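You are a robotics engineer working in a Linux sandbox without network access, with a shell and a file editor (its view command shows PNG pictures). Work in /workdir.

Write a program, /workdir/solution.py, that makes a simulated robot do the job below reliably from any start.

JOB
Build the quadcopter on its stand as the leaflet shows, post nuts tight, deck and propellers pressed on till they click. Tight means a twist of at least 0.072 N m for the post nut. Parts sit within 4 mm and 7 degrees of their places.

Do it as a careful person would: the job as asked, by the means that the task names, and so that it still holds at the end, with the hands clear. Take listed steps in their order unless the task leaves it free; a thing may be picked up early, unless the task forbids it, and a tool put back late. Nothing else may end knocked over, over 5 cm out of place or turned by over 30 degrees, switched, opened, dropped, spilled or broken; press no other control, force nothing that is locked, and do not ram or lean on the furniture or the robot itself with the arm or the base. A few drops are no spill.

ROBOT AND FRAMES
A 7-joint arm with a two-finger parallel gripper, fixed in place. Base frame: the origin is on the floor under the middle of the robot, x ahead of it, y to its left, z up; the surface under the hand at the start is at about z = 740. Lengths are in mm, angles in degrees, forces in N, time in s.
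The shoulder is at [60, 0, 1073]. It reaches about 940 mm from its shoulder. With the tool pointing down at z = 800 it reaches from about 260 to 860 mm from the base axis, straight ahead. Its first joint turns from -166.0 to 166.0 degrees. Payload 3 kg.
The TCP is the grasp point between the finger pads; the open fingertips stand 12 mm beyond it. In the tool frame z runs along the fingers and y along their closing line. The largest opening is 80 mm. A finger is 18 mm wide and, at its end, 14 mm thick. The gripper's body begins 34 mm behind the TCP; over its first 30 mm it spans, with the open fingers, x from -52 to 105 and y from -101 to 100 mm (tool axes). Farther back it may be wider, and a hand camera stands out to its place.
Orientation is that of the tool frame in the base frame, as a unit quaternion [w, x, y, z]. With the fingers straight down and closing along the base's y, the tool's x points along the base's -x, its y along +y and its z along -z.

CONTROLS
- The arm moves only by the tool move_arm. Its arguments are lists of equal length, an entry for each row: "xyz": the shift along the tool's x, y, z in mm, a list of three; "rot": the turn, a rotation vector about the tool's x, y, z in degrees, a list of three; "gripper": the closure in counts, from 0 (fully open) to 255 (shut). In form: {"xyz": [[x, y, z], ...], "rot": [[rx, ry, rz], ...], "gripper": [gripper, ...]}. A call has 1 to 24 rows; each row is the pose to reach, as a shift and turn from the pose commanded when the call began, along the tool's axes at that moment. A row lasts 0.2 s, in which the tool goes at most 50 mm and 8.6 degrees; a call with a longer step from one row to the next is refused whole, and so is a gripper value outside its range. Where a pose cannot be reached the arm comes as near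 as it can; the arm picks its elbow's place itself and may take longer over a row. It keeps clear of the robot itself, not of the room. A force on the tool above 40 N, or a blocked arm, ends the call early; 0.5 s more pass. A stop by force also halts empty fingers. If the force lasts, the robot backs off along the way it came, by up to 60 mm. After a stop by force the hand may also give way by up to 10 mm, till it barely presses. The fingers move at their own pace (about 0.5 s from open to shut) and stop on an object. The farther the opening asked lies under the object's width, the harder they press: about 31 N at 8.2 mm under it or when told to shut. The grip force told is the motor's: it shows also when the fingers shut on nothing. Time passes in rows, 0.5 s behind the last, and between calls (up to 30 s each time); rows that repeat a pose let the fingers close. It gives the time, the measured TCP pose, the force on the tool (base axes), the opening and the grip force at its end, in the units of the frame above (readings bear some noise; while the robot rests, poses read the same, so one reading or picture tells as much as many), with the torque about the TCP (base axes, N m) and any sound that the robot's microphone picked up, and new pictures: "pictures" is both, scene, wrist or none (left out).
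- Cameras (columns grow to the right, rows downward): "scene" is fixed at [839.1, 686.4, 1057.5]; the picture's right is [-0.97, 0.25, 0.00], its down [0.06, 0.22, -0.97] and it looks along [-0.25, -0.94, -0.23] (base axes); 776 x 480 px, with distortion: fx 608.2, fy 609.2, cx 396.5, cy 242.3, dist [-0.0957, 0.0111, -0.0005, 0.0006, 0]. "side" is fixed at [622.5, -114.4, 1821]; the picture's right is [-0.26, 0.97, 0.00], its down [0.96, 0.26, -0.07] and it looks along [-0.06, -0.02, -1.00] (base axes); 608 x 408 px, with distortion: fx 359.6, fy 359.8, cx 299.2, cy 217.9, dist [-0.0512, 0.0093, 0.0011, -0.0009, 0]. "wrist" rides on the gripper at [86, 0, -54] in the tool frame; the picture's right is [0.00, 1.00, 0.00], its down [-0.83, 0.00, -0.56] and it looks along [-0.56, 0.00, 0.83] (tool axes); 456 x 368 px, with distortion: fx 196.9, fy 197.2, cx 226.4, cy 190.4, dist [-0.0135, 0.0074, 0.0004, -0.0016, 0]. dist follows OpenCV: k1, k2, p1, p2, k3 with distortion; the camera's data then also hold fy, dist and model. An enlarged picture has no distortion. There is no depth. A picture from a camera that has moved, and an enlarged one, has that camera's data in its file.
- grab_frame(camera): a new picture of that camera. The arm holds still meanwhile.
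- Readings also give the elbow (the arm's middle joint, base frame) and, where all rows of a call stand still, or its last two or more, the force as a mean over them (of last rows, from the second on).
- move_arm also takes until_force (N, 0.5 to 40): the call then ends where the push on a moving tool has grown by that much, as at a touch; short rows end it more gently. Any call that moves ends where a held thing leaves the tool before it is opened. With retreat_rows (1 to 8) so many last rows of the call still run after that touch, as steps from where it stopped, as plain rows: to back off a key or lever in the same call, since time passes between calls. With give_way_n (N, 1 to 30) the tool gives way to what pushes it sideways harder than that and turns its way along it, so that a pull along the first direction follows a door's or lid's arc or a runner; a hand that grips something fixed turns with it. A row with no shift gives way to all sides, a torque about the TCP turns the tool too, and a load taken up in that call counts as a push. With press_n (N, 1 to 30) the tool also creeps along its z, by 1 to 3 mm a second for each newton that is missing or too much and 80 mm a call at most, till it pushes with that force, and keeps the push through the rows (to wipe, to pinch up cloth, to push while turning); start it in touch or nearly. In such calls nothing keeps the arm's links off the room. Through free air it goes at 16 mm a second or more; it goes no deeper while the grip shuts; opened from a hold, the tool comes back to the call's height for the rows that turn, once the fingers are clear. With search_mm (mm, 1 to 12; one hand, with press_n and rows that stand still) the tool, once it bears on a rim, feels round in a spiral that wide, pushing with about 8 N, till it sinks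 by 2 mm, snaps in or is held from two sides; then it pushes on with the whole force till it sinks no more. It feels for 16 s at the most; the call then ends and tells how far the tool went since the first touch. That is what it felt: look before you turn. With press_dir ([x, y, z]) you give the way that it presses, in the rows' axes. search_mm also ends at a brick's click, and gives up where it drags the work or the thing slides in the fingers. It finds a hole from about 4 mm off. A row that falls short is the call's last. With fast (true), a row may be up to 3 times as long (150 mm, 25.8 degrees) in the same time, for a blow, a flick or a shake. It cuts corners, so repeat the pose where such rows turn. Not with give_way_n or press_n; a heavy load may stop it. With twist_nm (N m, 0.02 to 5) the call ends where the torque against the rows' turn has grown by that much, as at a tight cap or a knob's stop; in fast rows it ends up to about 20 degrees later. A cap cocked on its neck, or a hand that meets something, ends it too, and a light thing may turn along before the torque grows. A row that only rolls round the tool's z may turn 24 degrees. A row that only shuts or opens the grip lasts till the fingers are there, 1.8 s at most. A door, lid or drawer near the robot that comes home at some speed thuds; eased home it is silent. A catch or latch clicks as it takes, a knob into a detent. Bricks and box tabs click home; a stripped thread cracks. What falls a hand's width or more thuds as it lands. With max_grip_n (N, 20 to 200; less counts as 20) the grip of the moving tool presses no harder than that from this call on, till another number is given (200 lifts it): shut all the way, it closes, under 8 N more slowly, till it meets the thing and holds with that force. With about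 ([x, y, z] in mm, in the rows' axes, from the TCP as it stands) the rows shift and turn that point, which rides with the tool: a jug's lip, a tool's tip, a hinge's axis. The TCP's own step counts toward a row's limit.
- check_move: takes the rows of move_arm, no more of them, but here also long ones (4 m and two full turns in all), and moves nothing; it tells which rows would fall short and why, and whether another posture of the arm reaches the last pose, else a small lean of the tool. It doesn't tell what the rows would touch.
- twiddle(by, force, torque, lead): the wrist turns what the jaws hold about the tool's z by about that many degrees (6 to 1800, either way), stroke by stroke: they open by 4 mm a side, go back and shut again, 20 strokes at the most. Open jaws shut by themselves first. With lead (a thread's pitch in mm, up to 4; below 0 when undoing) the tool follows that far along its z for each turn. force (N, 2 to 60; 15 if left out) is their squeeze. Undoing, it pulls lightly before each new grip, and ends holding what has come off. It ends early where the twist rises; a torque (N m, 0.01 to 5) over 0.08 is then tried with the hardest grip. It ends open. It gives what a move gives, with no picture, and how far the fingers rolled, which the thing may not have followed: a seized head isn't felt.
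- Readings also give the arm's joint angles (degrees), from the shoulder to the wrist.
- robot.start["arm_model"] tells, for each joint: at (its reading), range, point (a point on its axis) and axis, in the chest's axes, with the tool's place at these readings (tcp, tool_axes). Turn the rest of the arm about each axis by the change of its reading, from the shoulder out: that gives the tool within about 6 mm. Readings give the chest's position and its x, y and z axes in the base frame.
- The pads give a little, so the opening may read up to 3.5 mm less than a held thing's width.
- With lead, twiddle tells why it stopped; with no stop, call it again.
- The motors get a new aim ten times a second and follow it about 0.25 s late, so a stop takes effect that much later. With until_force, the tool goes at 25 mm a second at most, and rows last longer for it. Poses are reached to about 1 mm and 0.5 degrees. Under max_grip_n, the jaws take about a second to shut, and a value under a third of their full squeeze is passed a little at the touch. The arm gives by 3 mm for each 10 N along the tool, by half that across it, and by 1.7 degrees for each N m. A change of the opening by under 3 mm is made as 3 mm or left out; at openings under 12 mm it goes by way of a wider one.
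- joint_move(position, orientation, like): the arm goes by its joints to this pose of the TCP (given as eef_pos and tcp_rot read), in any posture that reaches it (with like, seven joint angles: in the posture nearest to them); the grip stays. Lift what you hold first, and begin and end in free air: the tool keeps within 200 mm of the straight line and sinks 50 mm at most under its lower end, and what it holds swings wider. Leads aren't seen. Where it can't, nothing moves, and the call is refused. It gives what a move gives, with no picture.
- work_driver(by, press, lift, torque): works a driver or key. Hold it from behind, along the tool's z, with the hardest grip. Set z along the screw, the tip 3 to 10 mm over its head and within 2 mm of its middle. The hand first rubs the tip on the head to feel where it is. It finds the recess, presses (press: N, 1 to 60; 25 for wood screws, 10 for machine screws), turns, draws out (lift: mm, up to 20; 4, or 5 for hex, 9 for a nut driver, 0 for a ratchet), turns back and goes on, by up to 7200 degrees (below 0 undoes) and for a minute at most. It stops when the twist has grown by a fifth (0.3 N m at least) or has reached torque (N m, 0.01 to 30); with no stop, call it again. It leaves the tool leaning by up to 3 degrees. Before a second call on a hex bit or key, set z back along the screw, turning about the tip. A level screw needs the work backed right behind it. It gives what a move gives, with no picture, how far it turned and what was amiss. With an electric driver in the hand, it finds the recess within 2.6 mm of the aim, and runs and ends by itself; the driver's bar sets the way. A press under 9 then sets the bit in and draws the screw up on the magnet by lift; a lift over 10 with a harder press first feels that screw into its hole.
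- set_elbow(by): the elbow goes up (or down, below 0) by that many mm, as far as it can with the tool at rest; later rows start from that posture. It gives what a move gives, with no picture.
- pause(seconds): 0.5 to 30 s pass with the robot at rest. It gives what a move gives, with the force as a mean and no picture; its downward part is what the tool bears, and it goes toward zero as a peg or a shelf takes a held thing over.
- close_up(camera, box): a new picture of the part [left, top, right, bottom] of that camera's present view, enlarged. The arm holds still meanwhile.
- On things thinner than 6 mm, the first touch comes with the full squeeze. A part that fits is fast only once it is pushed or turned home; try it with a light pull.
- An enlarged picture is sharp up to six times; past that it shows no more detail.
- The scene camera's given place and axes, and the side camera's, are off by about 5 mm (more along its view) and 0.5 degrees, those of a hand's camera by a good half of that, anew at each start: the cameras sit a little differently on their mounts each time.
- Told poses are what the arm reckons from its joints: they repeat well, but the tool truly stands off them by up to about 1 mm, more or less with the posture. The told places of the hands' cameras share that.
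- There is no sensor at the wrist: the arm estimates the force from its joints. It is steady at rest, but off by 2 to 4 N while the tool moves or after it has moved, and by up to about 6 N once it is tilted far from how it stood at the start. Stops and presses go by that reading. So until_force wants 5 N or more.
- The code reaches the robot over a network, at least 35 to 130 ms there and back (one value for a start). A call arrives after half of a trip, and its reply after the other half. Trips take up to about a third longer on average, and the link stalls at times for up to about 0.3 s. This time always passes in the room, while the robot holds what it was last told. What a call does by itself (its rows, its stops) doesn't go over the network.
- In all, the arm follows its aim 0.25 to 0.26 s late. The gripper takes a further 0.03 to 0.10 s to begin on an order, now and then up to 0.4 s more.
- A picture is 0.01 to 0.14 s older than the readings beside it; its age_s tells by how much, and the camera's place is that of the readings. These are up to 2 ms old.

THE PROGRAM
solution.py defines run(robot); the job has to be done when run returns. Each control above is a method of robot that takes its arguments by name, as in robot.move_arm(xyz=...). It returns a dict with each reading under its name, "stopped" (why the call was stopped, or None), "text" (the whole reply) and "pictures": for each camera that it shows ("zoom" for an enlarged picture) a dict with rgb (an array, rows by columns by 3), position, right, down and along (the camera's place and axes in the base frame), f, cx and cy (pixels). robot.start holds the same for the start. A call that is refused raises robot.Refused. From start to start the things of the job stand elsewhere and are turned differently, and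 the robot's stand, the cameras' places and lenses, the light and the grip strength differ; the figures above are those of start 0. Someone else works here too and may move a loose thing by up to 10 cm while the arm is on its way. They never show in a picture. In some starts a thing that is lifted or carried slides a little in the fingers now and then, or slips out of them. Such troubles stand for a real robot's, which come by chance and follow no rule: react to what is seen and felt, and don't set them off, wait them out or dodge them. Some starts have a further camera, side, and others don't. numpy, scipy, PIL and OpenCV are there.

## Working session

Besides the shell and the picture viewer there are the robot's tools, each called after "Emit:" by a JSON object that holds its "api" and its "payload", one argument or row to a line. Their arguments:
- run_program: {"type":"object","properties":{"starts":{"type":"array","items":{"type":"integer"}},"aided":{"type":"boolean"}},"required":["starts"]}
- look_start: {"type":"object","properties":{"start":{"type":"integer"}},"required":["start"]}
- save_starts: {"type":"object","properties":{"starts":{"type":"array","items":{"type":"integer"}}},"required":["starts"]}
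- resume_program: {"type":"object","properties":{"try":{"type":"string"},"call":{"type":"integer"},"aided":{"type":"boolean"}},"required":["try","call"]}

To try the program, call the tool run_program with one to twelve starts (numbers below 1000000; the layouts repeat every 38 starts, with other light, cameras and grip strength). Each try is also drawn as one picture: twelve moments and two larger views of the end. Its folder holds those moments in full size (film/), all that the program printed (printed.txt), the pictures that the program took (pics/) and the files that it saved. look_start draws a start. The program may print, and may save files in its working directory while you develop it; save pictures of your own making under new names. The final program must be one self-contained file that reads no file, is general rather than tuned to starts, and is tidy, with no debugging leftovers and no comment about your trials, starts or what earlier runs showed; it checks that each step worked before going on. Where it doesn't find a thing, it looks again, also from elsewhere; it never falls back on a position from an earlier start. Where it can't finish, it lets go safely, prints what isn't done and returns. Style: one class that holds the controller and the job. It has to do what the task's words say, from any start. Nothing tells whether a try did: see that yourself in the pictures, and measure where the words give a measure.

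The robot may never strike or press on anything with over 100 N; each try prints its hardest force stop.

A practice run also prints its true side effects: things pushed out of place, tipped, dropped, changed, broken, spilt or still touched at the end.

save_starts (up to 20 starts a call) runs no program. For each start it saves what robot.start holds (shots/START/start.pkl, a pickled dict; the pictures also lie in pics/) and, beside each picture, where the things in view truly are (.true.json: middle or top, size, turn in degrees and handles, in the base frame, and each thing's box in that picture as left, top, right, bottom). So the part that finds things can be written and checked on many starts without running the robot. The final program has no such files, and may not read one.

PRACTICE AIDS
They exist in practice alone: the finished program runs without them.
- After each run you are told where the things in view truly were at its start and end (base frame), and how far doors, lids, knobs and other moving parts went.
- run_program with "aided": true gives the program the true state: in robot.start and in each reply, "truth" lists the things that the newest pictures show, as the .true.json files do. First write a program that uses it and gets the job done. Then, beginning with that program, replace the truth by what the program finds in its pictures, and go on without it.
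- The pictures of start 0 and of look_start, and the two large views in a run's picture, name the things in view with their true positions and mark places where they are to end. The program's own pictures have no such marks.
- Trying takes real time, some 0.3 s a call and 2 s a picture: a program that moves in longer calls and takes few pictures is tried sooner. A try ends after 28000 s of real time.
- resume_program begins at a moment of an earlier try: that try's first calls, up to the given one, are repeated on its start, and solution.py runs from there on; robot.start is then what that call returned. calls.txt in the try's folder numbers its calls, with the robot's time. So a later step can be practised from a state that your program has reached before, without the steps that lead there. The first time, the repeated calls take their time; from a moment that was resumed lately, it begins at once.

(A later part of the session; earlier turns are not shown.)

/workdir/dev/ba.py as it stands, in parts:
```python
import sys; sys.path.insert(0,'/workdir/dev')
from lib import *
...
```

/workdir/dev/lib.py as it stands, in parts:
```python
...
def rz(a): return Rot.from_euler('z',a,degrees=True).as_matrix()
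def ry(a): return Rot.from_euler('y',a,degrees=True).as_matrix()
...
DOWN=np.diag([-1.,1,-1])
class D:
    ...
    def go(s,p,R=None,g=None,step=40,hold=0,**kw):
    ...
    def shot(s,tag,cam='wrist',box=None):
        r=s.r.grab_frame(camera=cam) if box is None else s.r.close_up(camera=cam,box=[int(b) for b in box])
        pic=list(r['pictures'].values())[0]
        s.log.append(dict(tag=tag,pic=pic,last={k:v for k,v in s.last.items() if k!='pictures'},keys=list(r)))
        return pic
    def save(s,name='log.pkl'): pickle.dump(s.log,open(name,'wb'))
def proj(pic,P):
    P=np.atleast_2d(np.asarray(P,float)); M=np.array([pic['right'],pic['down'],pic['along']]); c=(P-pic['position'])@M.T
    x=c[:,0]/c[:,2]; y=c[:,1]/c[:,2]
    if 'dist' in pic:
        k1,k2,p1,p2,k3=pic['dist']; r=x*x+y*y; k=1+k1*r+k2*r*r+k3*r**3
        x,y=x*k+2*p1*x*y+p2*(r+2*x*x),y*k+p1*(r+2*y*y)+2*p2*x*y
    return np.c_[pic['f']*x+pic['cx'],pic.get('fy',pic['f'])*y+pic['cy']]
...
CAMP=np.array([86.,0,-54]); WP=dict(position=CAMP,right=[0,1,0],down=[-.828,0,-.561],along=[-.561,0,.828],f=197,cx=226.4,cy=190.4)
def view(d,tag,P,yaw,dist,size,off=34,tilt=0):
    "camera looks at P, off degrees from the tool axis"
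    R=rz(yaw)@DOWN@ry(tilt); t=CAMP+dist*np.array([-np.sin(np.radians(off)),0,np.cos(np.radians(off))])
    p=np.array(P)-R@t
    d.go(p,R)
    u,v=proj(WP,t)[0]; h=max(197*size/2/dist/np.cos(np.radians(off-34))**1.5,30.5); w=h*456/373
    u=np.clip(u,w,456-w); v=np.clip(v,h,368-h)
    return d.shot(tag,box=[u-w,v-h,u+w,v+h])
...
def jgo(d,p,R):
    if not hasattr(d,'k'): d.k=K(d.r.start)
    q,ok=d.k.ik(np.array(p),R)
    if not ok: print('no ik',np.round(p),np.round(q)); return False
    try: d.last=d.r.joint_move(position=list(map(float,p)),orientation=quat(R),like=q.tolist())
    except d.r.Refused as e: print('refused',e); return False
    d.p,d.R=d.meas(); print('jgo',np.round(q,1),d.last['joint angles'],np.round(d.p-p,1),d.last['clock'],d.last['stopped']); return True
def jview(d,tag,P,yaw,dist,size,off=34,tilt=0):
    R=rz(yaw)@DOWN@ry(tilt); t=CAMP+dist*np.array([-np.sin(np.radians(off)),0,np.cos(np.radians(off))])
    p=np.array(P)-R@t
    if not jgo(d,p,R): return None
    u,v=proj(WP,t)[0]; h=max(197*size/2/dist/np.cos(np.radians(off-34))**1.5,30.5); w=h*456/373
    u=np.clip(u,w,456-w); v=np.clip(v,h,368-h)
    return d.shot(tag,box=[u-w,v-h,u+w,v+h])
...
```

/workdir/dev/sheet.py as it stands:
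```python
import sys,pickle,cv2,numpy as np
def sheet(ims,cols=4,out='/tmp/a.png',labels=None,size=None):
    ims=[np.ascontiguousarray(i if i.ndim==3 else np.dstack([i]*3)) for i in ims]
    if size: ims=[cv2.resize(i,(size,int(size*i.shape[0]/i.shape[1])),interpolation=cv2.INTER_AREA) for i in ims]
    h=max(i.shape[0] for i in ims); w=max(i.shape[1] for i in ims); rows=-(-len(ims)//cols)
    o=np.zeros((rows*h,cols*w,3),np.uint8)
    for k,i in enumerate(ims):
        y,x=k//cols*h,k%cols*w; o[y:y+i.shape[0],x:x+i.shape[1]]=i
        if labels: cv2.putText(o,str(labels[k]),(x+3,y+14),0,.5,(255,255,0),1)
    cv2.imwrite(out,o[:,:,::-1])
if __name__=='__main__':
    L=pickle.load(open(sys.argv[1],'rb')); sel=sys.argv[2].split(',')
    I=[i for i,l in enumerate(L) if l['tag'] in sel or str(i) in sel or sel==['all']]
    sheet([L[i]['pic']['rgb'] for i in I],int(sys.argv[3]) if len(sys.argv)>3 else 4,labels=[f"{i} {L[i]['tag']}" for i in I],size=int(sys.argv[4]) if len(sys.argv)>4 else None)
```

View /tmp/a.png

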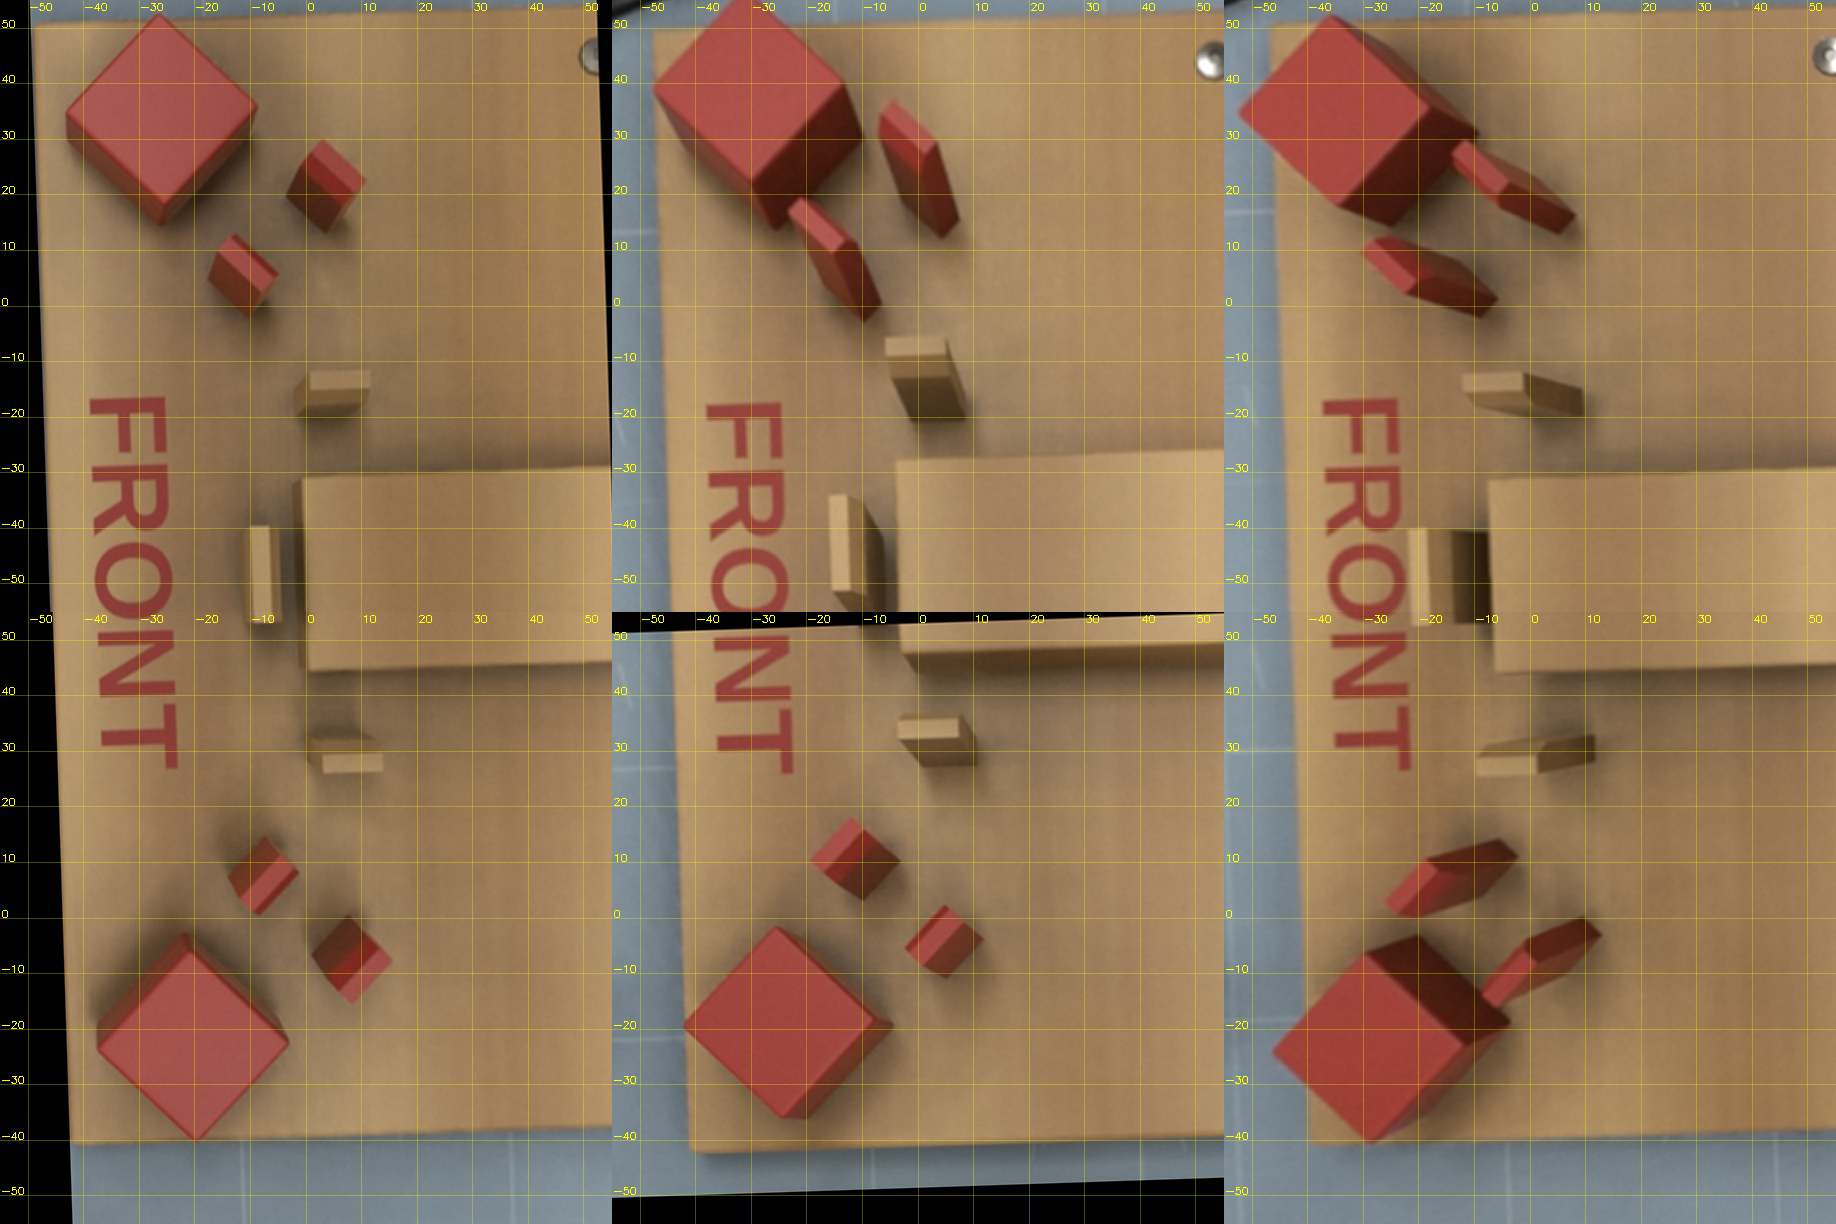

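```bash
cd /workdir; cat > dev/geo.py <<'EOF'
import cv2
import numpy as np
from scipy.spatial import ConvexHull
from scipy.spatial.transform import Rotation


# ---------------------------------------------------------------- geometry

def pose(x=0.0, y=0.0, z=0.0, yaw=0.0, pitch=0.0, roll=0.0):
    """A 4 x 4 pose from a place in mm and turns in degrees."""
    T = np.eye(4)
    T[:3, :3] = Rotation.from_euler("ZYX", [yaw, pitch, roll], degrees=True).as_matrix()
    T[:3, 3] = x, y, z
    return T


def nudge(step):
    """A pose from a shift and a rotation vector in degrees."""
    T = np.eye(4)
    T[:3, :3] = Rotation.from_rotvec(step[3:6], degrees=True).as_matrix()
    T[:3, 3] = step[:3]
    return T


def step_of(T):
    """The shift and rotation vector of a pose."""
    return np.r_[T[:3, 3], Rotation.from_matrix(T[:3, :3]).as_rotvec(degrees=True)]


def inv(T):
    return np.linalg.inv(T)


def apply(T, points):
    return np.asarray(points, float) @ T[:3, :3].T + T[:3, 3]


def yaw_of(T):
    return np.degrees(np.arctan2(T[1, 0], T[0, 0]))


def wrap(angle):
    return (angle + 180.0) % 360.0 - 180.0


def project(view, points):
    """Pixels of points that are given in the camera's axes."""
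    return points[..., :2] / np.maximum(points[..., 2:], 1.0) * view["f"] + view["centre"]


# ---------------------------------------------------------------- shapes: lists of convex solids

def prism(outline, z0, z1, colour):
    return [(np.array([(x, y, z) for x, y in outline for z in (z0, z1)], float), colour)]


def box(x0, x1, y0, y1, z0, z1, colour):
    return prism([(x0, y0), (x1, y0), (x1, y1), (x0, y1)], z0, z1, colour)


def slab(half_x, half_y, z0, z1, colour, x=0.0, y=0.0):
    return box(x - half_x, x + half_x, y - half_y, y + half_y, z0, z1, colour)


def lathe(profile, colour, x=0.0, y=0.0):
    """A round solid from (radius, z) pairs."""
    turn = np.radians(np.arange(0, 360, 18))
    return [(np.array([(x + r * np.cos(a), y + r * np.sin(a), z) for r, z in profile for a in turn]), colour)]


def disc(radius, z, colour, x=0.0, y=0.0):
    return lathe([(radius, z), (radius, z + 0.04)], colour, x, y)


def wall(section, half_length, colour):
    """A bar along y from its (x, z) section."""
    return [(np.array([(x, y, z) for x, z in section for y in (-half_length, half_length)], float), colour)]


def rounded(half_x, half_y, z0, z1, radius, colour, edges=True):
    """A box with round upright edges, or with all edges round."""
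    turn = np.radians(np.arange(0, 91, 22.5))
    points = []
    for lean in turn if edges else [0.0]:
        r, drop = radius * np.cos(lean), radius * (1 - np.sin(lean)) * edges
        points += [(sx * (half_x - radius + r * np.cos(a)), sy * (half_y - radius + r * np.sin(a)), z)
                   for a in turn for sx in (-1, 1) for sy in (-1, 1) for z in (z0 + drop, z1 - drop)]
    return [(np.unique(np.round(points, 6), axis=0), colour)]


def moved(T, solids):
    return [(apply(T, points), colour) for points, colour in solids]


def around(yaws, solids):
    return [solid for yaw in yaws for solid in moved(pose(yaw=yaw), solids)]


def model_of(solids, spacing=2.0):
    """Sample the edges of a shape and keep its planes for tests of sight."""
    edges, planes = [], []
    for index, (points, colour) in enumerate(solids):
        hull = ConvexHull(points)
        planes.append(np.unique(np.round(hull.equations, 5), axis=0))
        flat = np.ptp(points, axis=0).min() < 0.1
        for i, corners in enumerate(hull.simplices):
            for k, j in enumerate(hull.neighbors[i]):
                n1, n2 = hull.equations[i, :3], hull.equations[j, :3]
                a, b = points[np.delete(corners, k)]
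                length = np.linalg.norm(b - a)
                if j < i or n1 @ n2 > 0.9999 or length < 0.2 or (flat and max(n1[2], n2[2]) < 0.9):
                    continue
                count = max(1, int(round(length / spacing)))
                for t in (np.arange(count) + 0.5) / count:
                    edges.append([*(a + t * (b - a)), *((b - a) / length), *n1, *n2, length / count / spacing, index])
    edges = np.array(edges)
    return {"points": edges[:, :3], "along": edges[:, 3:6], "n1": edges[:, 6:9], "n2": edges[:, 9:12],
            "weight": edges[:, 12], "owner": edges[:, 13].astype(int), "solids": solids,
            "planes": [p for p, (points, _) in zip(planes, solids) if np.ptp(points, axis=0).min() > 0.3]}


def hidden(model, points, eye, margin=-0.12):
    """Which points the model's solids, grown by a margin, hide from an eye; all in the model's axes."""
    covered = np.zeros(len(points), bool)
    rays = eye - points
    for planes in model["planes"]:
        outside = points @ planes[:, :3].T + planes[:, 3] - margin
        rate = rays @ planes[:, :3].T
        t = -outside / np.where(np.abs(rate) < 1e-9, 1e-9, rate)
        covered |= np.where(rate < 0, t, 0.0).max(1) < np.where(rate >= 0, t, 1.0).min(1)
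    return covered
EOF
cat > dev/fitdev.py <<'EOF'
import sys; sys.path.insert(0,'/workdir/dev')
from geo import *
import pickle
from sheet import sheet
def mkview(pic,tool=None):
    cam=np.eye(4); cam[:3,:3]=Rotation.from_matrix(np.array([pic['right'],pic['down'],pic['along']]).T).as_matrix(); cam[:3,3]=pic['position']
    return dict(rgb=pic['rgb'],tone=np.log(cv2.GaussianBlur(pic['rgb'].astype(np.float32),(0,0),.7)+25),told=cam,f=pic['f'],centre=np.array([pic['cx'],pic['cy']]))
def visible(model,T,view,mount):
    C=inv(view['told']@mount)@T; eye=inv(C)[:3,3]; P=model['points']
    f1,f2=(np.einsum('ij,ij->i',model[k],eye-P)>0 for k in('n1','n2'))
    sharp=np.einsum('ij,ij->i',model['n1'],model['n2'])<.87
    uv=project(view,apply(C,P)); h,w=view['rgb'].shape[:2]
    I=np.flatnonzero(((f1!=f2)|(f1&sharp))&(uv>4).all(1)&(uv<(w-5,h-5)).all(1))
    return I[~hidden(model,P[I],eye)]
def edges(view,P,A,reach):
    uv=project(view,P); t=project(view,P+.1*A)-uv; t/=np.linalg.norm(t,axis=1)[:,None]+1e-9; n=t[:,::-1]*(1,-1)
    s=np.arange(-np.ceil(reach)-2,np.ceil(reach)+2.1)
    prof=0
    for k in(-1.5,0,1.5):
        g=(uv[:,None]+k*t[:,None]+s[None,:,None]*n[:,None]).astype(np.float32)
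        prof=prof+cv2.remap(view['tone'],g,None,cv2.INTER_LINEAR,borderMode=cv2.BORDER_REPLICATE)/3
    g=np.linalg.norm(prof[:,2:]-prof[:,:-2],axis=2); s=s[2:-2]
    mid=g[:,1:-1]; peak=(mid>=g[:,:-2])&(mid>g[:,2:])
    k=(np.sqrt(mid)*peak*np.exp(-(s/reach)**2)).argmax(1); r=np.arange(len(k))
    a,b,c=g[r,k],g[r,k+1],g[r,k+2]
    off=s[k]+np.clip(.5*(a-c)/np.minimum(a-2*b+c,-1e-6),-.5,.5)
    return uv+off[:,None]*n,n,b*peak[r,k]
def fit(jobs,x,f,reaches=(3,2,1.2,.8,.5,.4,.4),prior=None,verbose=False):
    """jobs: (model,view,I); f(x)-> list of (P,A) in camera axes"""
    x=np.array(x,float); x0=x.copy()
    for reach in reaches:
        base=f(x); pert=[f(x+1e-3*e) for e in np.eye(len(x))]; J=[];R=[];W=[];S=[]
        for j,(m,v,I) in enumerate(jobs):
            P,A=base[j]
            if not len(P): continue
            sc=v['f']/np.median(P[:,2]); tgt,n,st=edges(v,P,A,max(2,reach*sc)); uv=project(v,P)
            R.append(((tgt-uv)*n).sum(1)/sc); J.append(np.array([((project(v,p[j][0])-uv)*n).sum(1)/1e-3/sc for p in pert]).T)
            W.append(m['weight'][I]*np.clip((st-.03)/.15,0,1)); S.append(np.full(len(P),max(.5/sc,reach/4)))
        J,R,W,S=map(np.concatenate,(J,R,W,S)); dx=np.zeros(len(x)); pr=np.full(len(x),1e-2) if prior is None else np.array(prior)
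        for k in range(6):
            w=W/(1+((R-J@dx)/S/(2 if k<2 else 1))**2)**2
            dx=np.linalg.solve(J.T@(J*w[:,None])+np.diag(pr),J.T@(w*R)-pr*(x-x0))
        x+=dx
    if verbose: print('inl',round(float((W*(abs(R-J@dx)<2*S)).sum()/W.sum()),2),'rms',round(float(np.sqrt((w*(R-J@dx)**2).sum()/w.sum())),3),'n',len(R))
    return x
def geom(m,I,C): return apply(C,m['points'][I]),m['along'][I]@C[:3,:3].T
def fitpose(m,T,views,mount,dof=(0,1,2,3,4,5),**kw):
    jobs=[(m,v,visible(m,T,v,mount)) for v in views]; E=np.eye(6)[list(dof)]
    x=fit(jobs,np.zeros(len(dof)),lambda x:[geom(m,I,inv(v['told']@mount)@T@nudge(x@E)) for m,v,I in jobs],**kw)
    return T@nudge(x@E)
def fitsolids(m,T,views,mount,sel,ctr,frame=np.eye(4),**kw):
    "affine (shift, stretch) fit of some solids; prints their new bounds"
    jobs=[(m,v,(lambda I:I[np.isin(m['owner'][I],sel)])(visible(m,T,v,mount))) for v in views]
    def M(x): 
        A=np.eye(4); A[:3,:3]+=np.diag(x[3:]/10); A[:3,3]=x[:3]-x[3:]/10*ctr; return frame@A@inv(frame)
    x=fit(jobs,np.zeros(6),lambda x:[geom(m,I,inv(v['told']@mount)@T@M(x)) for m,v,I in jobs],**kw)
    P=apply(inv(frame)@M(x),np.vstack([m['solids'][i][0] for i in sel])); return np.round(np.c_[P.min(0),P.max(0)].ravel(),2)
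def overlay(m,T,v,mount,up=2,crop=True):
    im=cv2.resize(v['rgb'],None,fx=up,fy=up,interpolation=cv2.INTER_CUBIC); I=visible(m,T,v,mount); P,A=geom(m,I,inv(v['told']@mount)@T)
    for p in (project(v,P)+.5)*up-.5: cv2.circle(im,tuple(np.round(p*8).astype(int)),6,(0,255,0),-1,cv2.LINE_AA,3)
    return im
def fmt(T): return np.round(np.r_[T[:3,3],Rotation.from_matrix(T[:3,:3]).as_euler('ZYX',degrees=True)],2).tolist()
EOF
cat > dev/shapes.py <<'EOF'
from geo import *
DIAGONALS=(45,135,225,315)
def guide(gap,half,z0,top,colour): return wall([(gap,z0),(gap+3,z0),(gap+3,top),(gap+2.9,top),(gap,top-4)],half,colour)
def stand():
    s=slab(100,100,0,8,'wood')+slab(55,16,8,20,'wood')
    for yaw in DIAGONALS:
        c='red' if yaw in(45,315) else 'grey'
        s+=around([yaw],slab(12,12,8,22,c,x=113))
        s+=around([yaw],moved(pose(x=80),around((90,270),guide(7.5,5,8,32,c))))
    s+=around((0,180),guide(62.5,8,8,28,'wood'))
    for x in(-50,50): s+=moved(pose(x=x),around((90,270),guide(28.5,5,8,28,'wood')))
    return s
EOF
cat > /tmp/t.py <<'EOF'
import sys; sys.path.insert(0,'/workdir/dev')
from fitdev import *; from shapes import *
L=pickle.load(open('runs/004_start7/log.pkl','rb')); V=[mkview(l['pic']) for l in L]
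m=model_of(stand(),3); T=pose(457.5,335.5,740,180); mount=nudge(np.array([0,-1.7,0,0,0,0.]))
SV=V[:29]+[V[i] for i in(30,32,34,36)]
def cal(m,T,mount,reaches,sel=None):
    jobs=[(m,v,visible(m,T,v,mount)) for v in SV]
    if sel: jobs=[(m,v,I[np.isin(m['owner'][I],sel)]) for m,v,I in jobs]
    x=fit(jobs,np.zeros(12),lambda x:[geom(m,I,inv(v['told']@mount@nudge(x[6:]))@T@nudge(x[:6])) for m,v,I in jobs],reaches=reaches,verbose=True)
    return T@nudge(x[:6]),mount@nudge(x[6:])
T,mount=cal(m,T,mount,(8,6,5,4,3,2,1.5,1,.7),[0]); print(fmt(T),step_of(mount).round(2))
print(fitsolids(m,T,SV,mount,[0],np.array([0,0,4])),fitsolids(m,T,SV,mount,[1],np.array([0,0,14]),reaches=(4,3,2,1,1,.5,.5)))
for k,y in enumerate(DIAGONALS):
    print(y,fitsolids(m,T,SV,mount,[2+3*k],np.array([113,0,14]),pose(yaw=y),reaches=(4,3,3,2,2,1,1,.5,.5)))
pickle.dump((T,mount),open('dev/c7.pkl','wb'))
sheet([overlay(m,T,V[i],mount) for i in(7,20,14,28)],2)
EOF
time python3 /tmp/t.py
```

```text
inl 0.93 rms 0.135 n 4494
[457.64, 336.11, 739.0, -179.63, -0.06, -0.11] [ 1.6  -3.19  5.89 -0.    0.51 -0.27]
[-100.01  100.    -99.98   99.99   -1.79    8.01] [-56.76  56.73 -16.5   16.37  19.65  19.87]
45 [ 99.66 122.62 -11.5   11.54   9.39  23.33]
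135 [ 99.74 123.17 -11.5   11.78   9.45  22.71]
225 [ 99.78 123.11 -11.48  11.49   9.4   22.65]
315 [ 99.68 122.85 -11.67  11.38   9.25  22.93]
real	0m1.899s
user	0m1.777s
sys	0m0.252s
```

View /tmp/a.png

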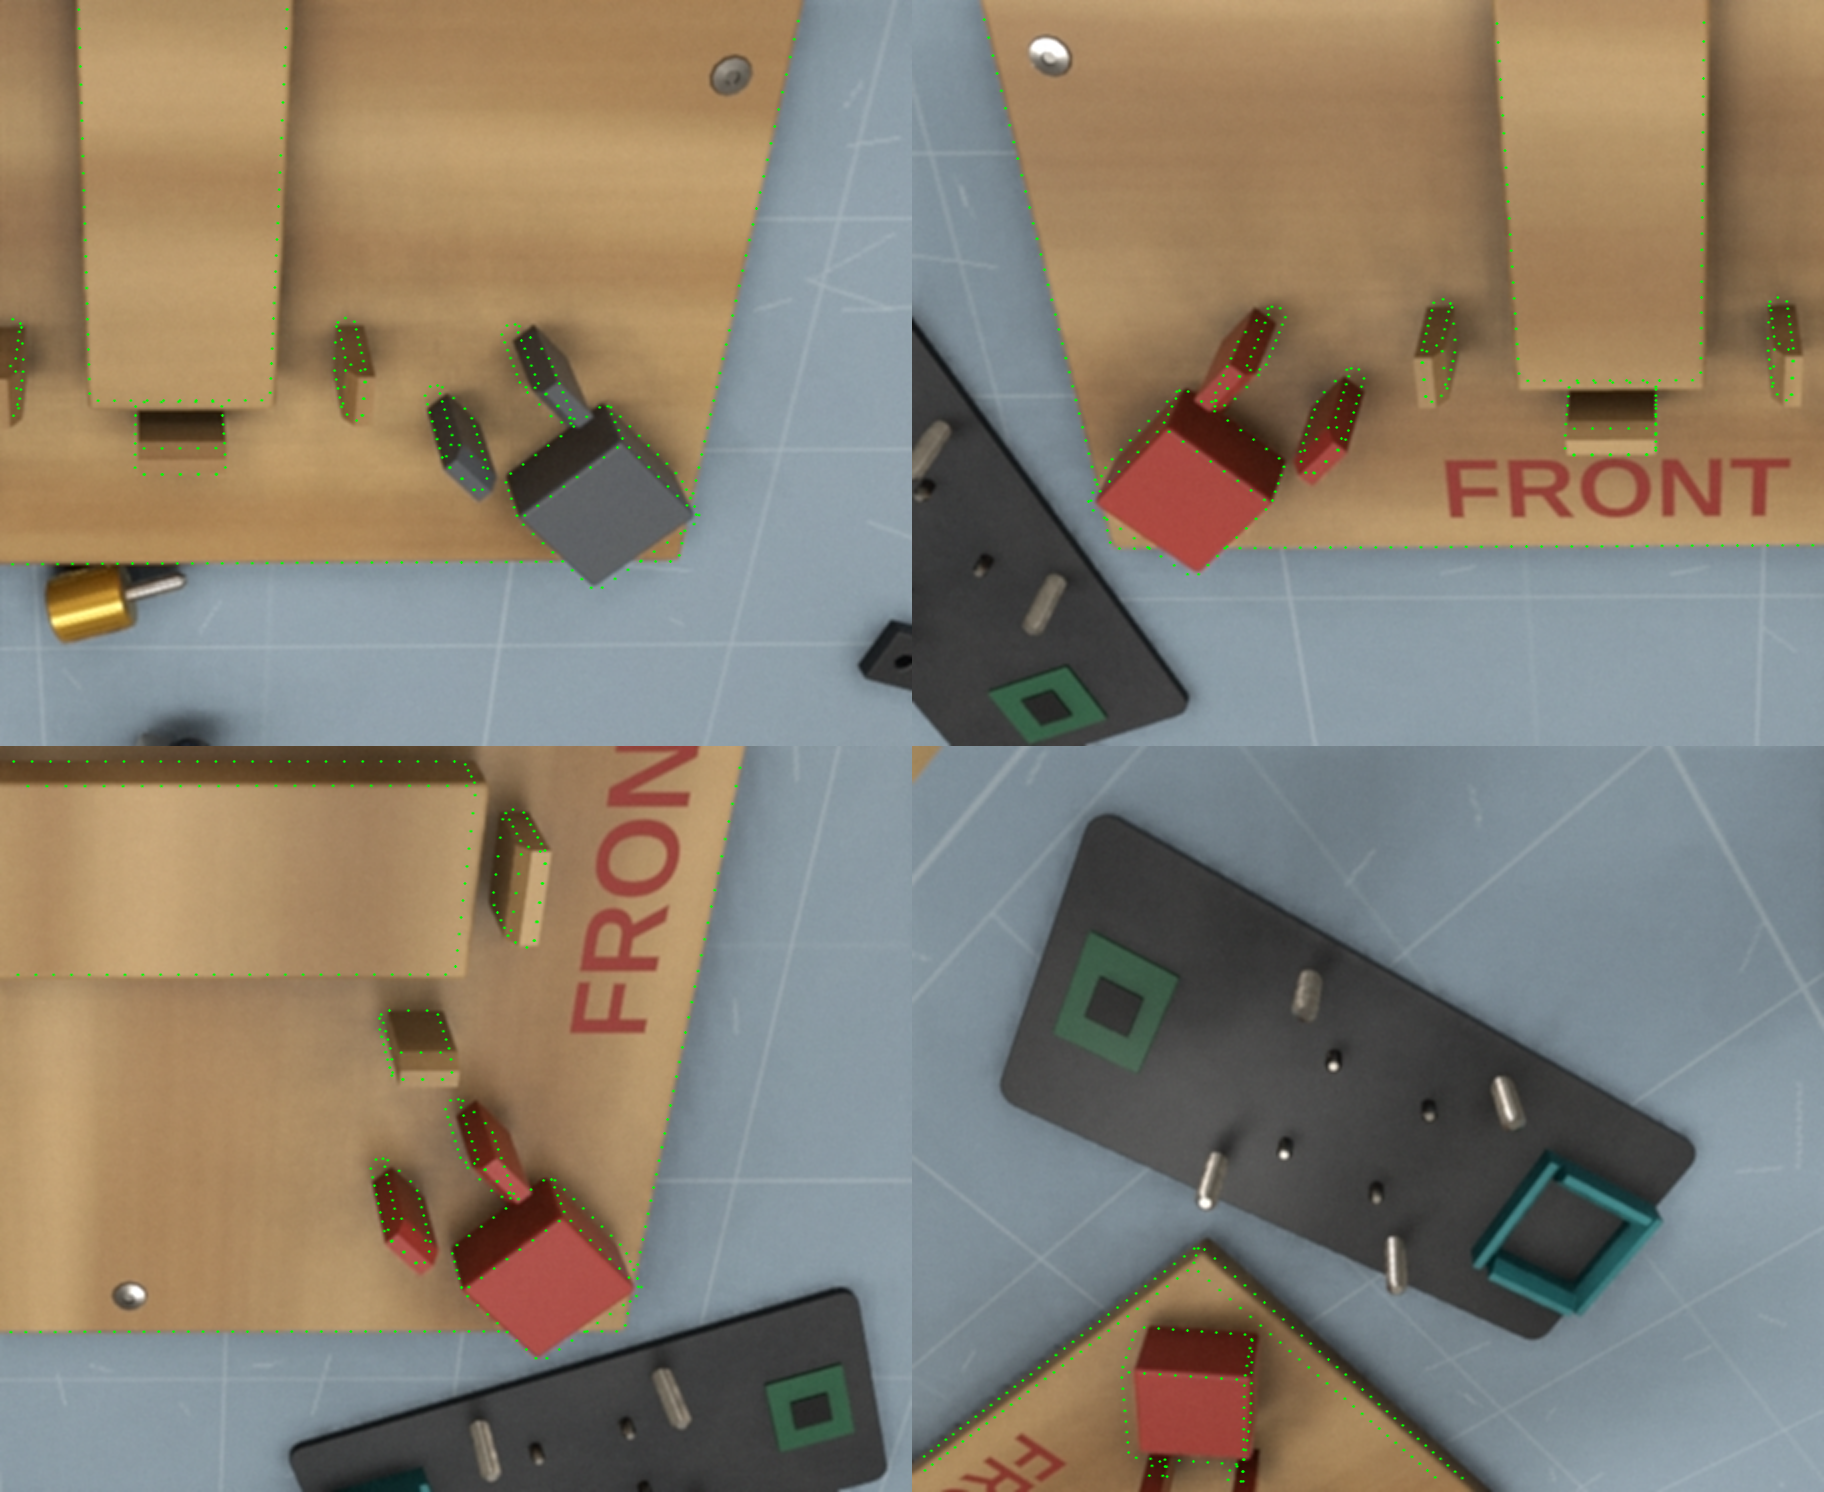

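```bash
cd /workdir; python3 - <<'EOF'
import sys; sys.path.insert(0,'dev')
from lib import *; from sheet import sheet
ims=[]
for s in range(20):
    d=pickle.load(open(f'shots/{s}/start.pkl','rb')); im=d['pictures']['wrist']['rgb']; ims.append(im)
    print(s,np.median(im[335:350,20:45].reshape(-1,3),0),np.median(im[335:350,410:435].reshape(-1,3),0),end=' | ')
sheet(ims,5,size=380,labels=range(20))
EOF
```

```text
0 [132. 132. 124.] [129. 129. 122.] | 1 [128. 128. 120.] [126. 127. 119.] | 2 [142. 138. 132.] [146. 143. 137.] | 3 [122. 124. 117.] [151. 153. 144.] | 4 [115. 117. 115.] [94. 95. 92.] | 5 [167. 169. 162.] [146. 148. 140.] | 6 [108. 112. 112.] [119. 122. 124.] | 7 [126. 126. 123.] [154. 150. 142.] | 8 [100. 107. 105.] [106. 116. 116.] | 9 [104. 112. 116.] [86. 94. 98.] | 10 [109. 110. 103.] [119. 119. 112.] | 11 [124. 128. 131.] [136. 138. 136.] | 12 [128. 132. 128.] [129. 134. 131.] | 13 [117. 107.  99.] [92. 92. 88.] | 14 [127. 126. 120.] [125. 122. 115.] | 15 [154. 140. 120.] [164. 152. 142.] | 16 [75. 78. 75.] [85. 89. 85.] | 17 [135. 143. 142.] [126. 134. 133.] | 18 [124. 125. 123.] [207. 197. 183.] | 19 [115. 121. 118.] [102. 107. 106.] | 
```

View /tmp/a.png

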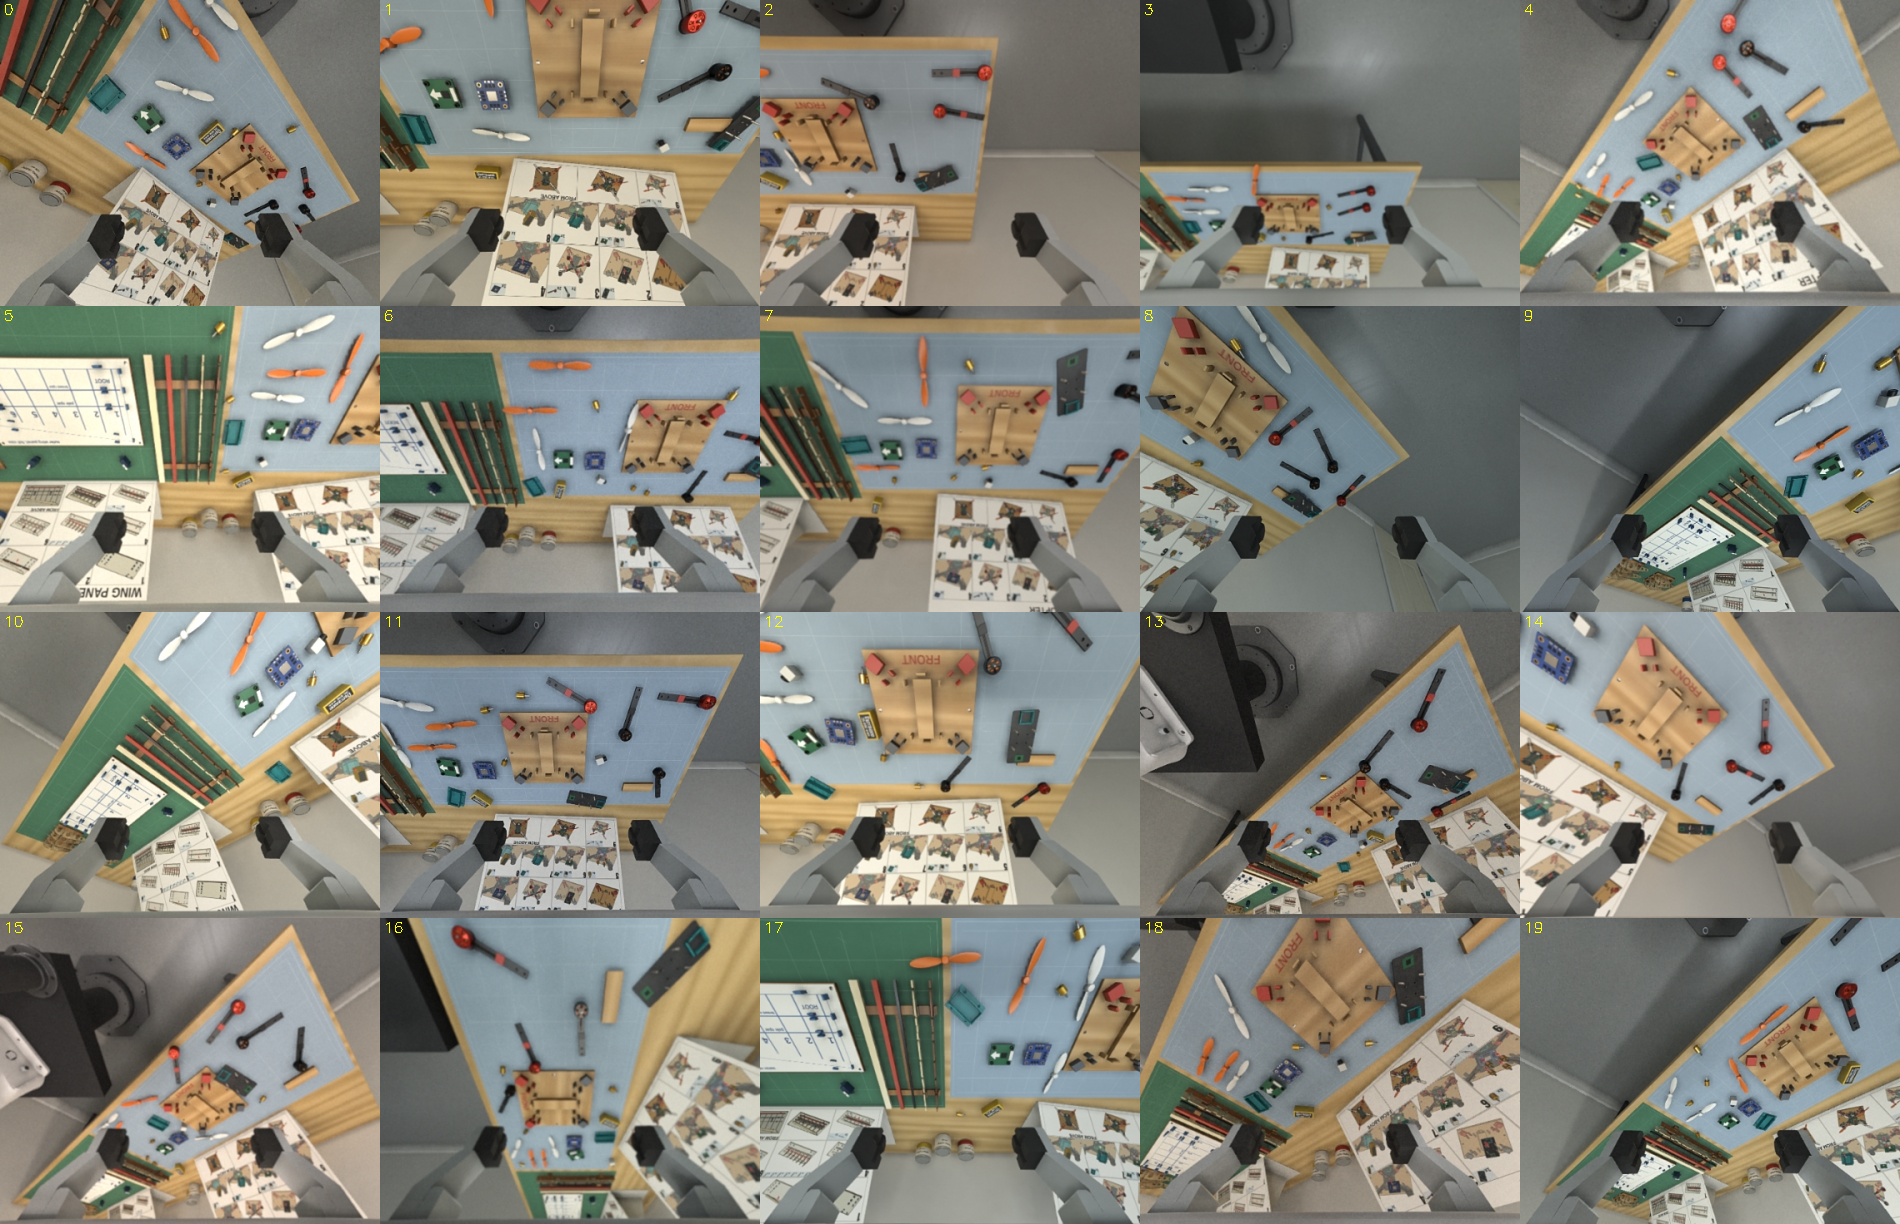

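```bash
cd /workdir; cat >> dev/fitdev.py <<'EOF'
def pmodel(fn,p,spacing):
    sol=fn(**p); m=model_of(sol,spacing); off=np.cumsum([0]+[len(s[0]) for s in sol]); ia=[];ib=[];tt=[]
    for P,A,o in zip(m['points'],m['along'],m['owner']):
        d=sol[o][0]-P; s=d@A; on=np.linalg.norm(d-s[:,None]*A,axis=1)<1e-4
        a=np.where(on&(s<0),s,-1e9).argmax(); b=np.where(on&(s>0),s,1e9).argmin(); ia.append(off[o]+a); ib.append(off[o]+b); tt.append(-s[a]/(s[b]-s[a]))
    m['bary']=np.array(ia),np.array(ib),np.array(tt)[:,None]; return m
def reshape(m,sol):
    X=np.vstack([s[0] for s in sol]); a,b,t=m['bary']; d=X[b]-X[a]
    return m|dict(points=X[a]+t*d,along=d/np.linalg.norm(d,axis=1)[:,None])
def fitshape(fn,p,free,T,views,mount,dof=(0,1,5),spacing=1.5,mountfree=False,rounds=((2,1.5,1,.8,.6),(.6,.4,.3,.3)),perview=0):
    p=dict(p); free=free.split(); E=np.eye(6)[list(dof)]; n=len(free); k=n+len(dof)
    for reaches in rounds:
        m=pmodel(fn,p,spacing); jobs=[(m,v,visible(m,T,v,mount)) for v in views]; cache={}
        def f(x):
            key=x[:n].tobytes()
            if key not in cache: cache[key]=reshape(m,fn(**(p|{a:p[a]+b for a,b in zip(free,x)})))
            mm=cache[key]; mo=mount@nudge(x[k:k+6]) if mountfree else mount
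            pv=x[len(x)-2*len(views):].reshape(-1,2) if perview else np.zeros((len(views),2))
            return [geom(mm,I,inv(v['told']@mo@nudge([*d,0,0,0,0]))@T@nudge(x[n:k]@E)) for (_,v,I),d in zip(jobs,pv)]
        N=k+6*mountfree; pr=[.3]*n+[.01]*(N-n)+[perview]*(2*len(views) if perview else 0)
        x=fit(jobs,np.zeros(len(pr)),f,reaches=reaches,verbose=reaches is rounds[-1],prior=pr)
        p|={a:round(float(p[a]+b),3) for a,b in zip(free,x)}; T=T@nudge(x[n:k]@E)
        if mountfree: mount=mount@nudge(x[k:k+6])
    print(fn.__name__,{a:round(p[a],2) for a in free},fmt(T),step_of(mount).round(2) if mountfree else '')
    return p,T,mount
EOF
cat > /tmp/t.py <<'EOF'
import sys; sys.path.insert(0,'/workdir/dev')
from fitdev import *
DIAGONALS=(45,135,225,315)
def guide(gap,half,z0,top,flare,rise,colour): return wall([(gap,z0),(gap+3,z0),(gap+3,top-rise),(gap,top-rise)],half,colour)+wall([(gap,top-rise),(gap+3,top-rise),(gap+3+flare,top),(gap+flare,top)],half,colour)
def stand(h,t,bx,by,bz,mr,mh,mz,gr,gg,gh,gz,eg,eh,ez,sx,sg,sh,fl,ri):
    s=slab(h,h,0,t,'wood')+slab(bx,by,t,bz,'wood')
    for yaw in DIAGONALS:
        c='red' if yaw in(45,315) else 'grey'
        s+=around([yaw],slab(mh,mh,t,mz,c,x=mr))
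        s+=around([yaw],moved(pose(x=gr),around((90,270),guide(gg,gh,t,gz,fl,ri,c))))
    s+=around((0,180),guide(eg,eh,t,ez,fl,ri,'wood'))
    for x in(-sx,sx): s+=moved(pose(x=x),around((90,270),guide(sg,sh,t,ez,fl,ri,'wood')))
    return s
L=pickle.load(open('runs/004_start7/log.pkl','rb')); V=[mkview(l['pic']) for l in L]
SV=V[:29]+[V[i] for i in(30,32,34,36)]
T,mount=pickle.load(open('dev/c7.pkl','rb'))
p=dict(h=100,t=10,bx=56.7,by=16.4,bz=22,mr=111.4,mh=11.6,mz=25,gr=81.5,gg=7.3,gh=5,gz=35,eg=61,eh=8,ez=31,sx=52,sg=28,sh=5,fl=2,ri=5); T[2,3]-=2
p,T,mount=fitshape(stand,p,' '.join(p),T,SV,mount,dof=range(6),spacing=3,mountfree=True,rounds=((3,2,2,1.5,1.5),(1.5,1,1,.7),(.6,.4,.3)))
m=model_of(stand(**p),2)
pickle.dump((T,mount,p),open('dev/c7b.pkl','wb'))
sheet([overlay(m,T,V[i],mount)[200:,:] for i in(7,20,14,28)],2)
EOF
time python3 /tmp/t.py
```

```text
inl 0.83 rms 0.167 n 19959
stand {'h': 101.68, 't': 10.34, 'bx': 57.8, 'by': 16.74, 'bz': 22.25, 'mr': 113.25, 'mh': 11.7, 'mz': 25.45, 'gr': 83.94, 'gg': 7.89, 'gh': 4.89, 'gz': 31.9, 'eg': 62.46, 'eh': 7.97, 'ez': 29.22, 'sx': 52.0, 'sg': 28.65, 'sh': 4.88, 'fl': 1.93, 'ri': 3.52} [457.75, 336.26, 736.42, -179.89, -0.1, -0.08] [ 1.72 -2.53  1.58 -0.07  0.42 -0.01]
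real	0m2.461s
user	0m3.633s
sys	0m0.249s
```

View /tmp/a.png

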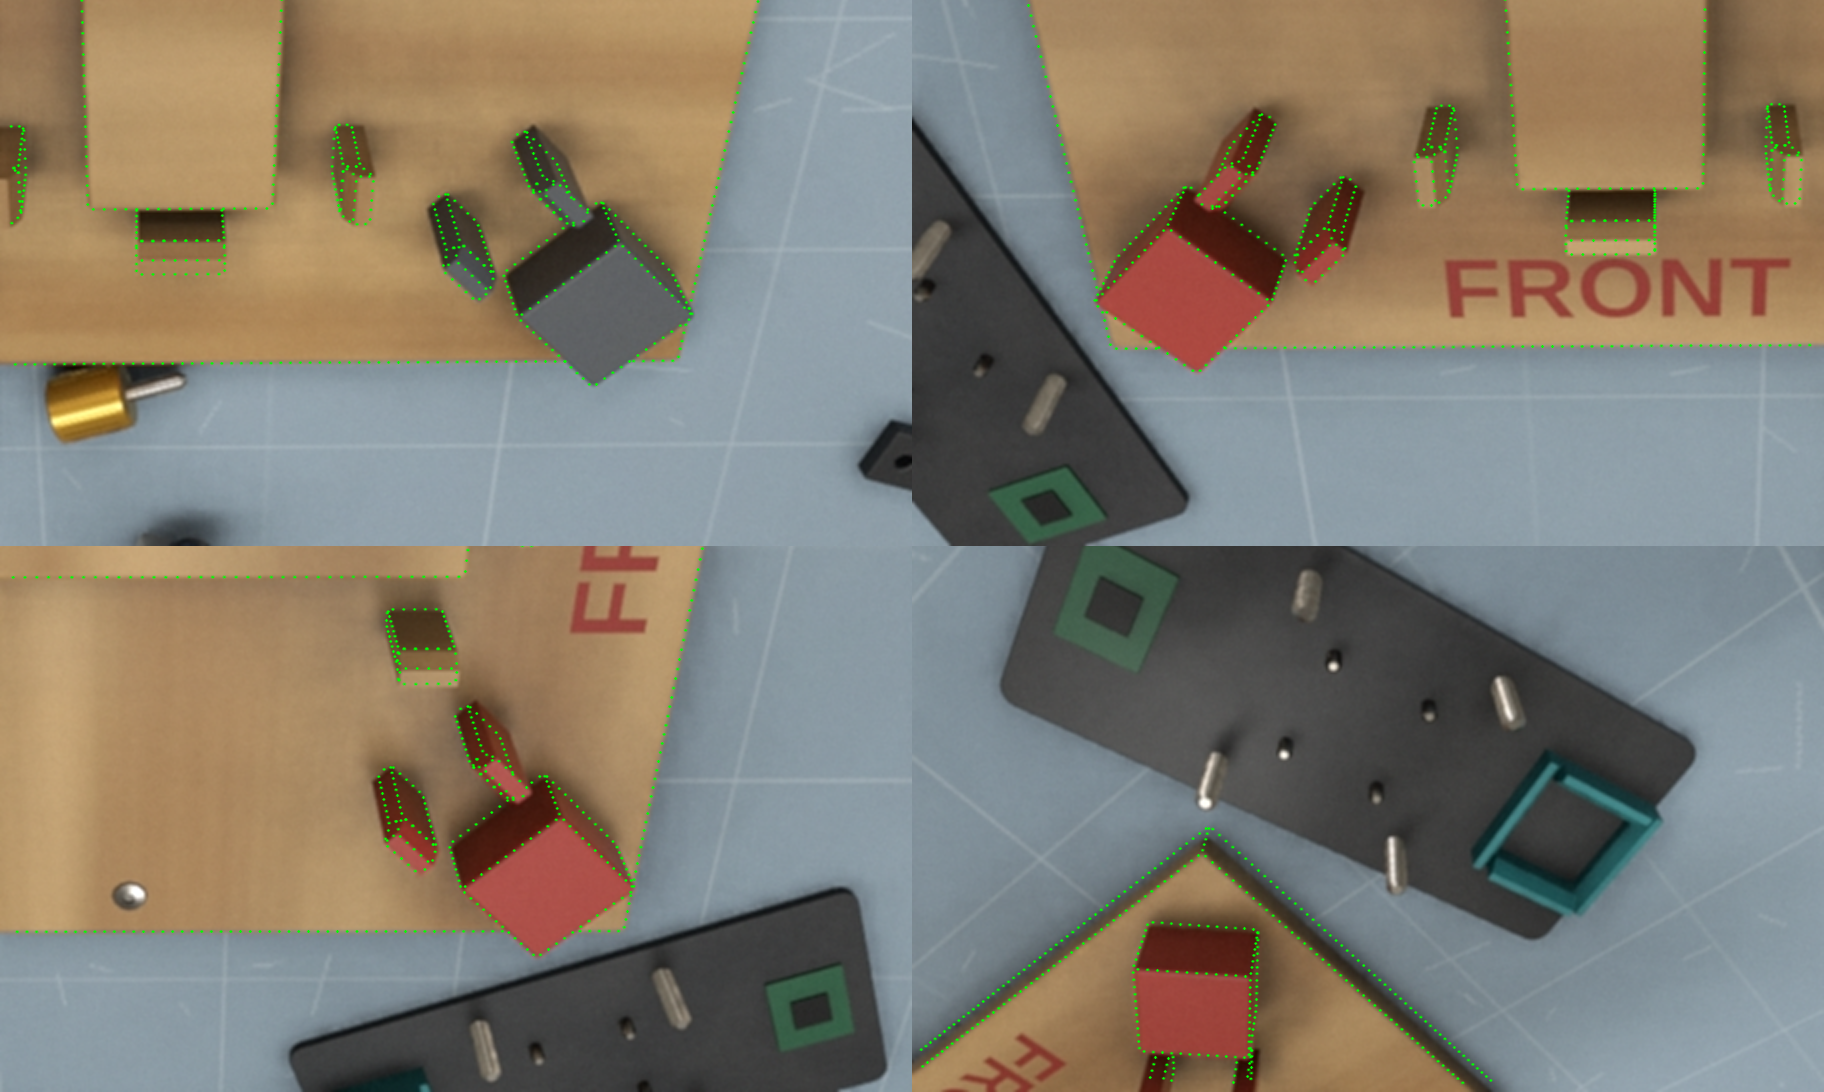

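```bash
cd /workdir; cat > solution.py <<'EOF'
import sys,os,time
sys.path.insert(0,'/workdir/dev')
from lib import *
import lib
lib.print=lambda *a: None
def run(robot):
    d=D(robot)
    S=np.array([457,336,755.])
    for yaw in (0,90,180,-70):
        for dist,off,tilt,side in [(200,20,0,0),(380,10,0,0),(300,45,0,0),(300,20,0,130),(300,20,0,-130),(220,40,-15,0)]:
            R=rz(yaw)@DOWN@ry(tilt); t=CAMP+dist*np.array([-np.sin(np.radians(off)),0,np.cos(np.radians(off))])+[0,side,0]
            if not jgo(d,S-R@t,R): continue
            uv=proj(WP,[t+R.T@[a,b,0] for a in(-105,105) for b in (-105,105)])
            d.shot('stand',box=[*np.maximum(uv.min(0),0),*np.minimum(uv.max(0),(456,368))])
    for tag,P,size,yaws in [('plate',(356,478,745),140,(21,111,201)),('armr',(297,627,750),140,(4,184)),('power',(508,157,752),80,(-2,88)),('auto',(513,65,753),80,(0,90,180)),('deck',(502,-27,748),90,(6,96)),('prop',(429,104,747),70,(0,90)),('nut',(323,259,747),50,(-55,35)),
        ('cam',(619,334,751),50,(-20,70)),('bat',(718,-22,753),80,(-21,69))]:
        for yaw in yaws:
            if jview(d,tag,P,yaw,150,size,off=45,tilt=-5) is not None and size>100:
                u,v=proj(d.log[-1]['pic']|dict(f=197,cx=226.4,cy=190.4),P)[0]
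                for du,dv in ([(-45,0),(0,0),(45,0)] if yaw in (4,184,111) else [(0,-35),(0,0),(0,20)]):
                    d.shot(tag+'c',box=[u+du-42,v+dv-34,u+du+42,v+dv+34])
    jgo(d,[450,100,900],DOWN)
    for g in (0,80,160,210,255):
        d.go(d.p,g=g,hold=4); d.shot('fing',box=[90,180,366,368])
        if g>200: d.shot('fing',box=[166,225,286,323])
    d.save()
EOF
```

```text
(no output)
```

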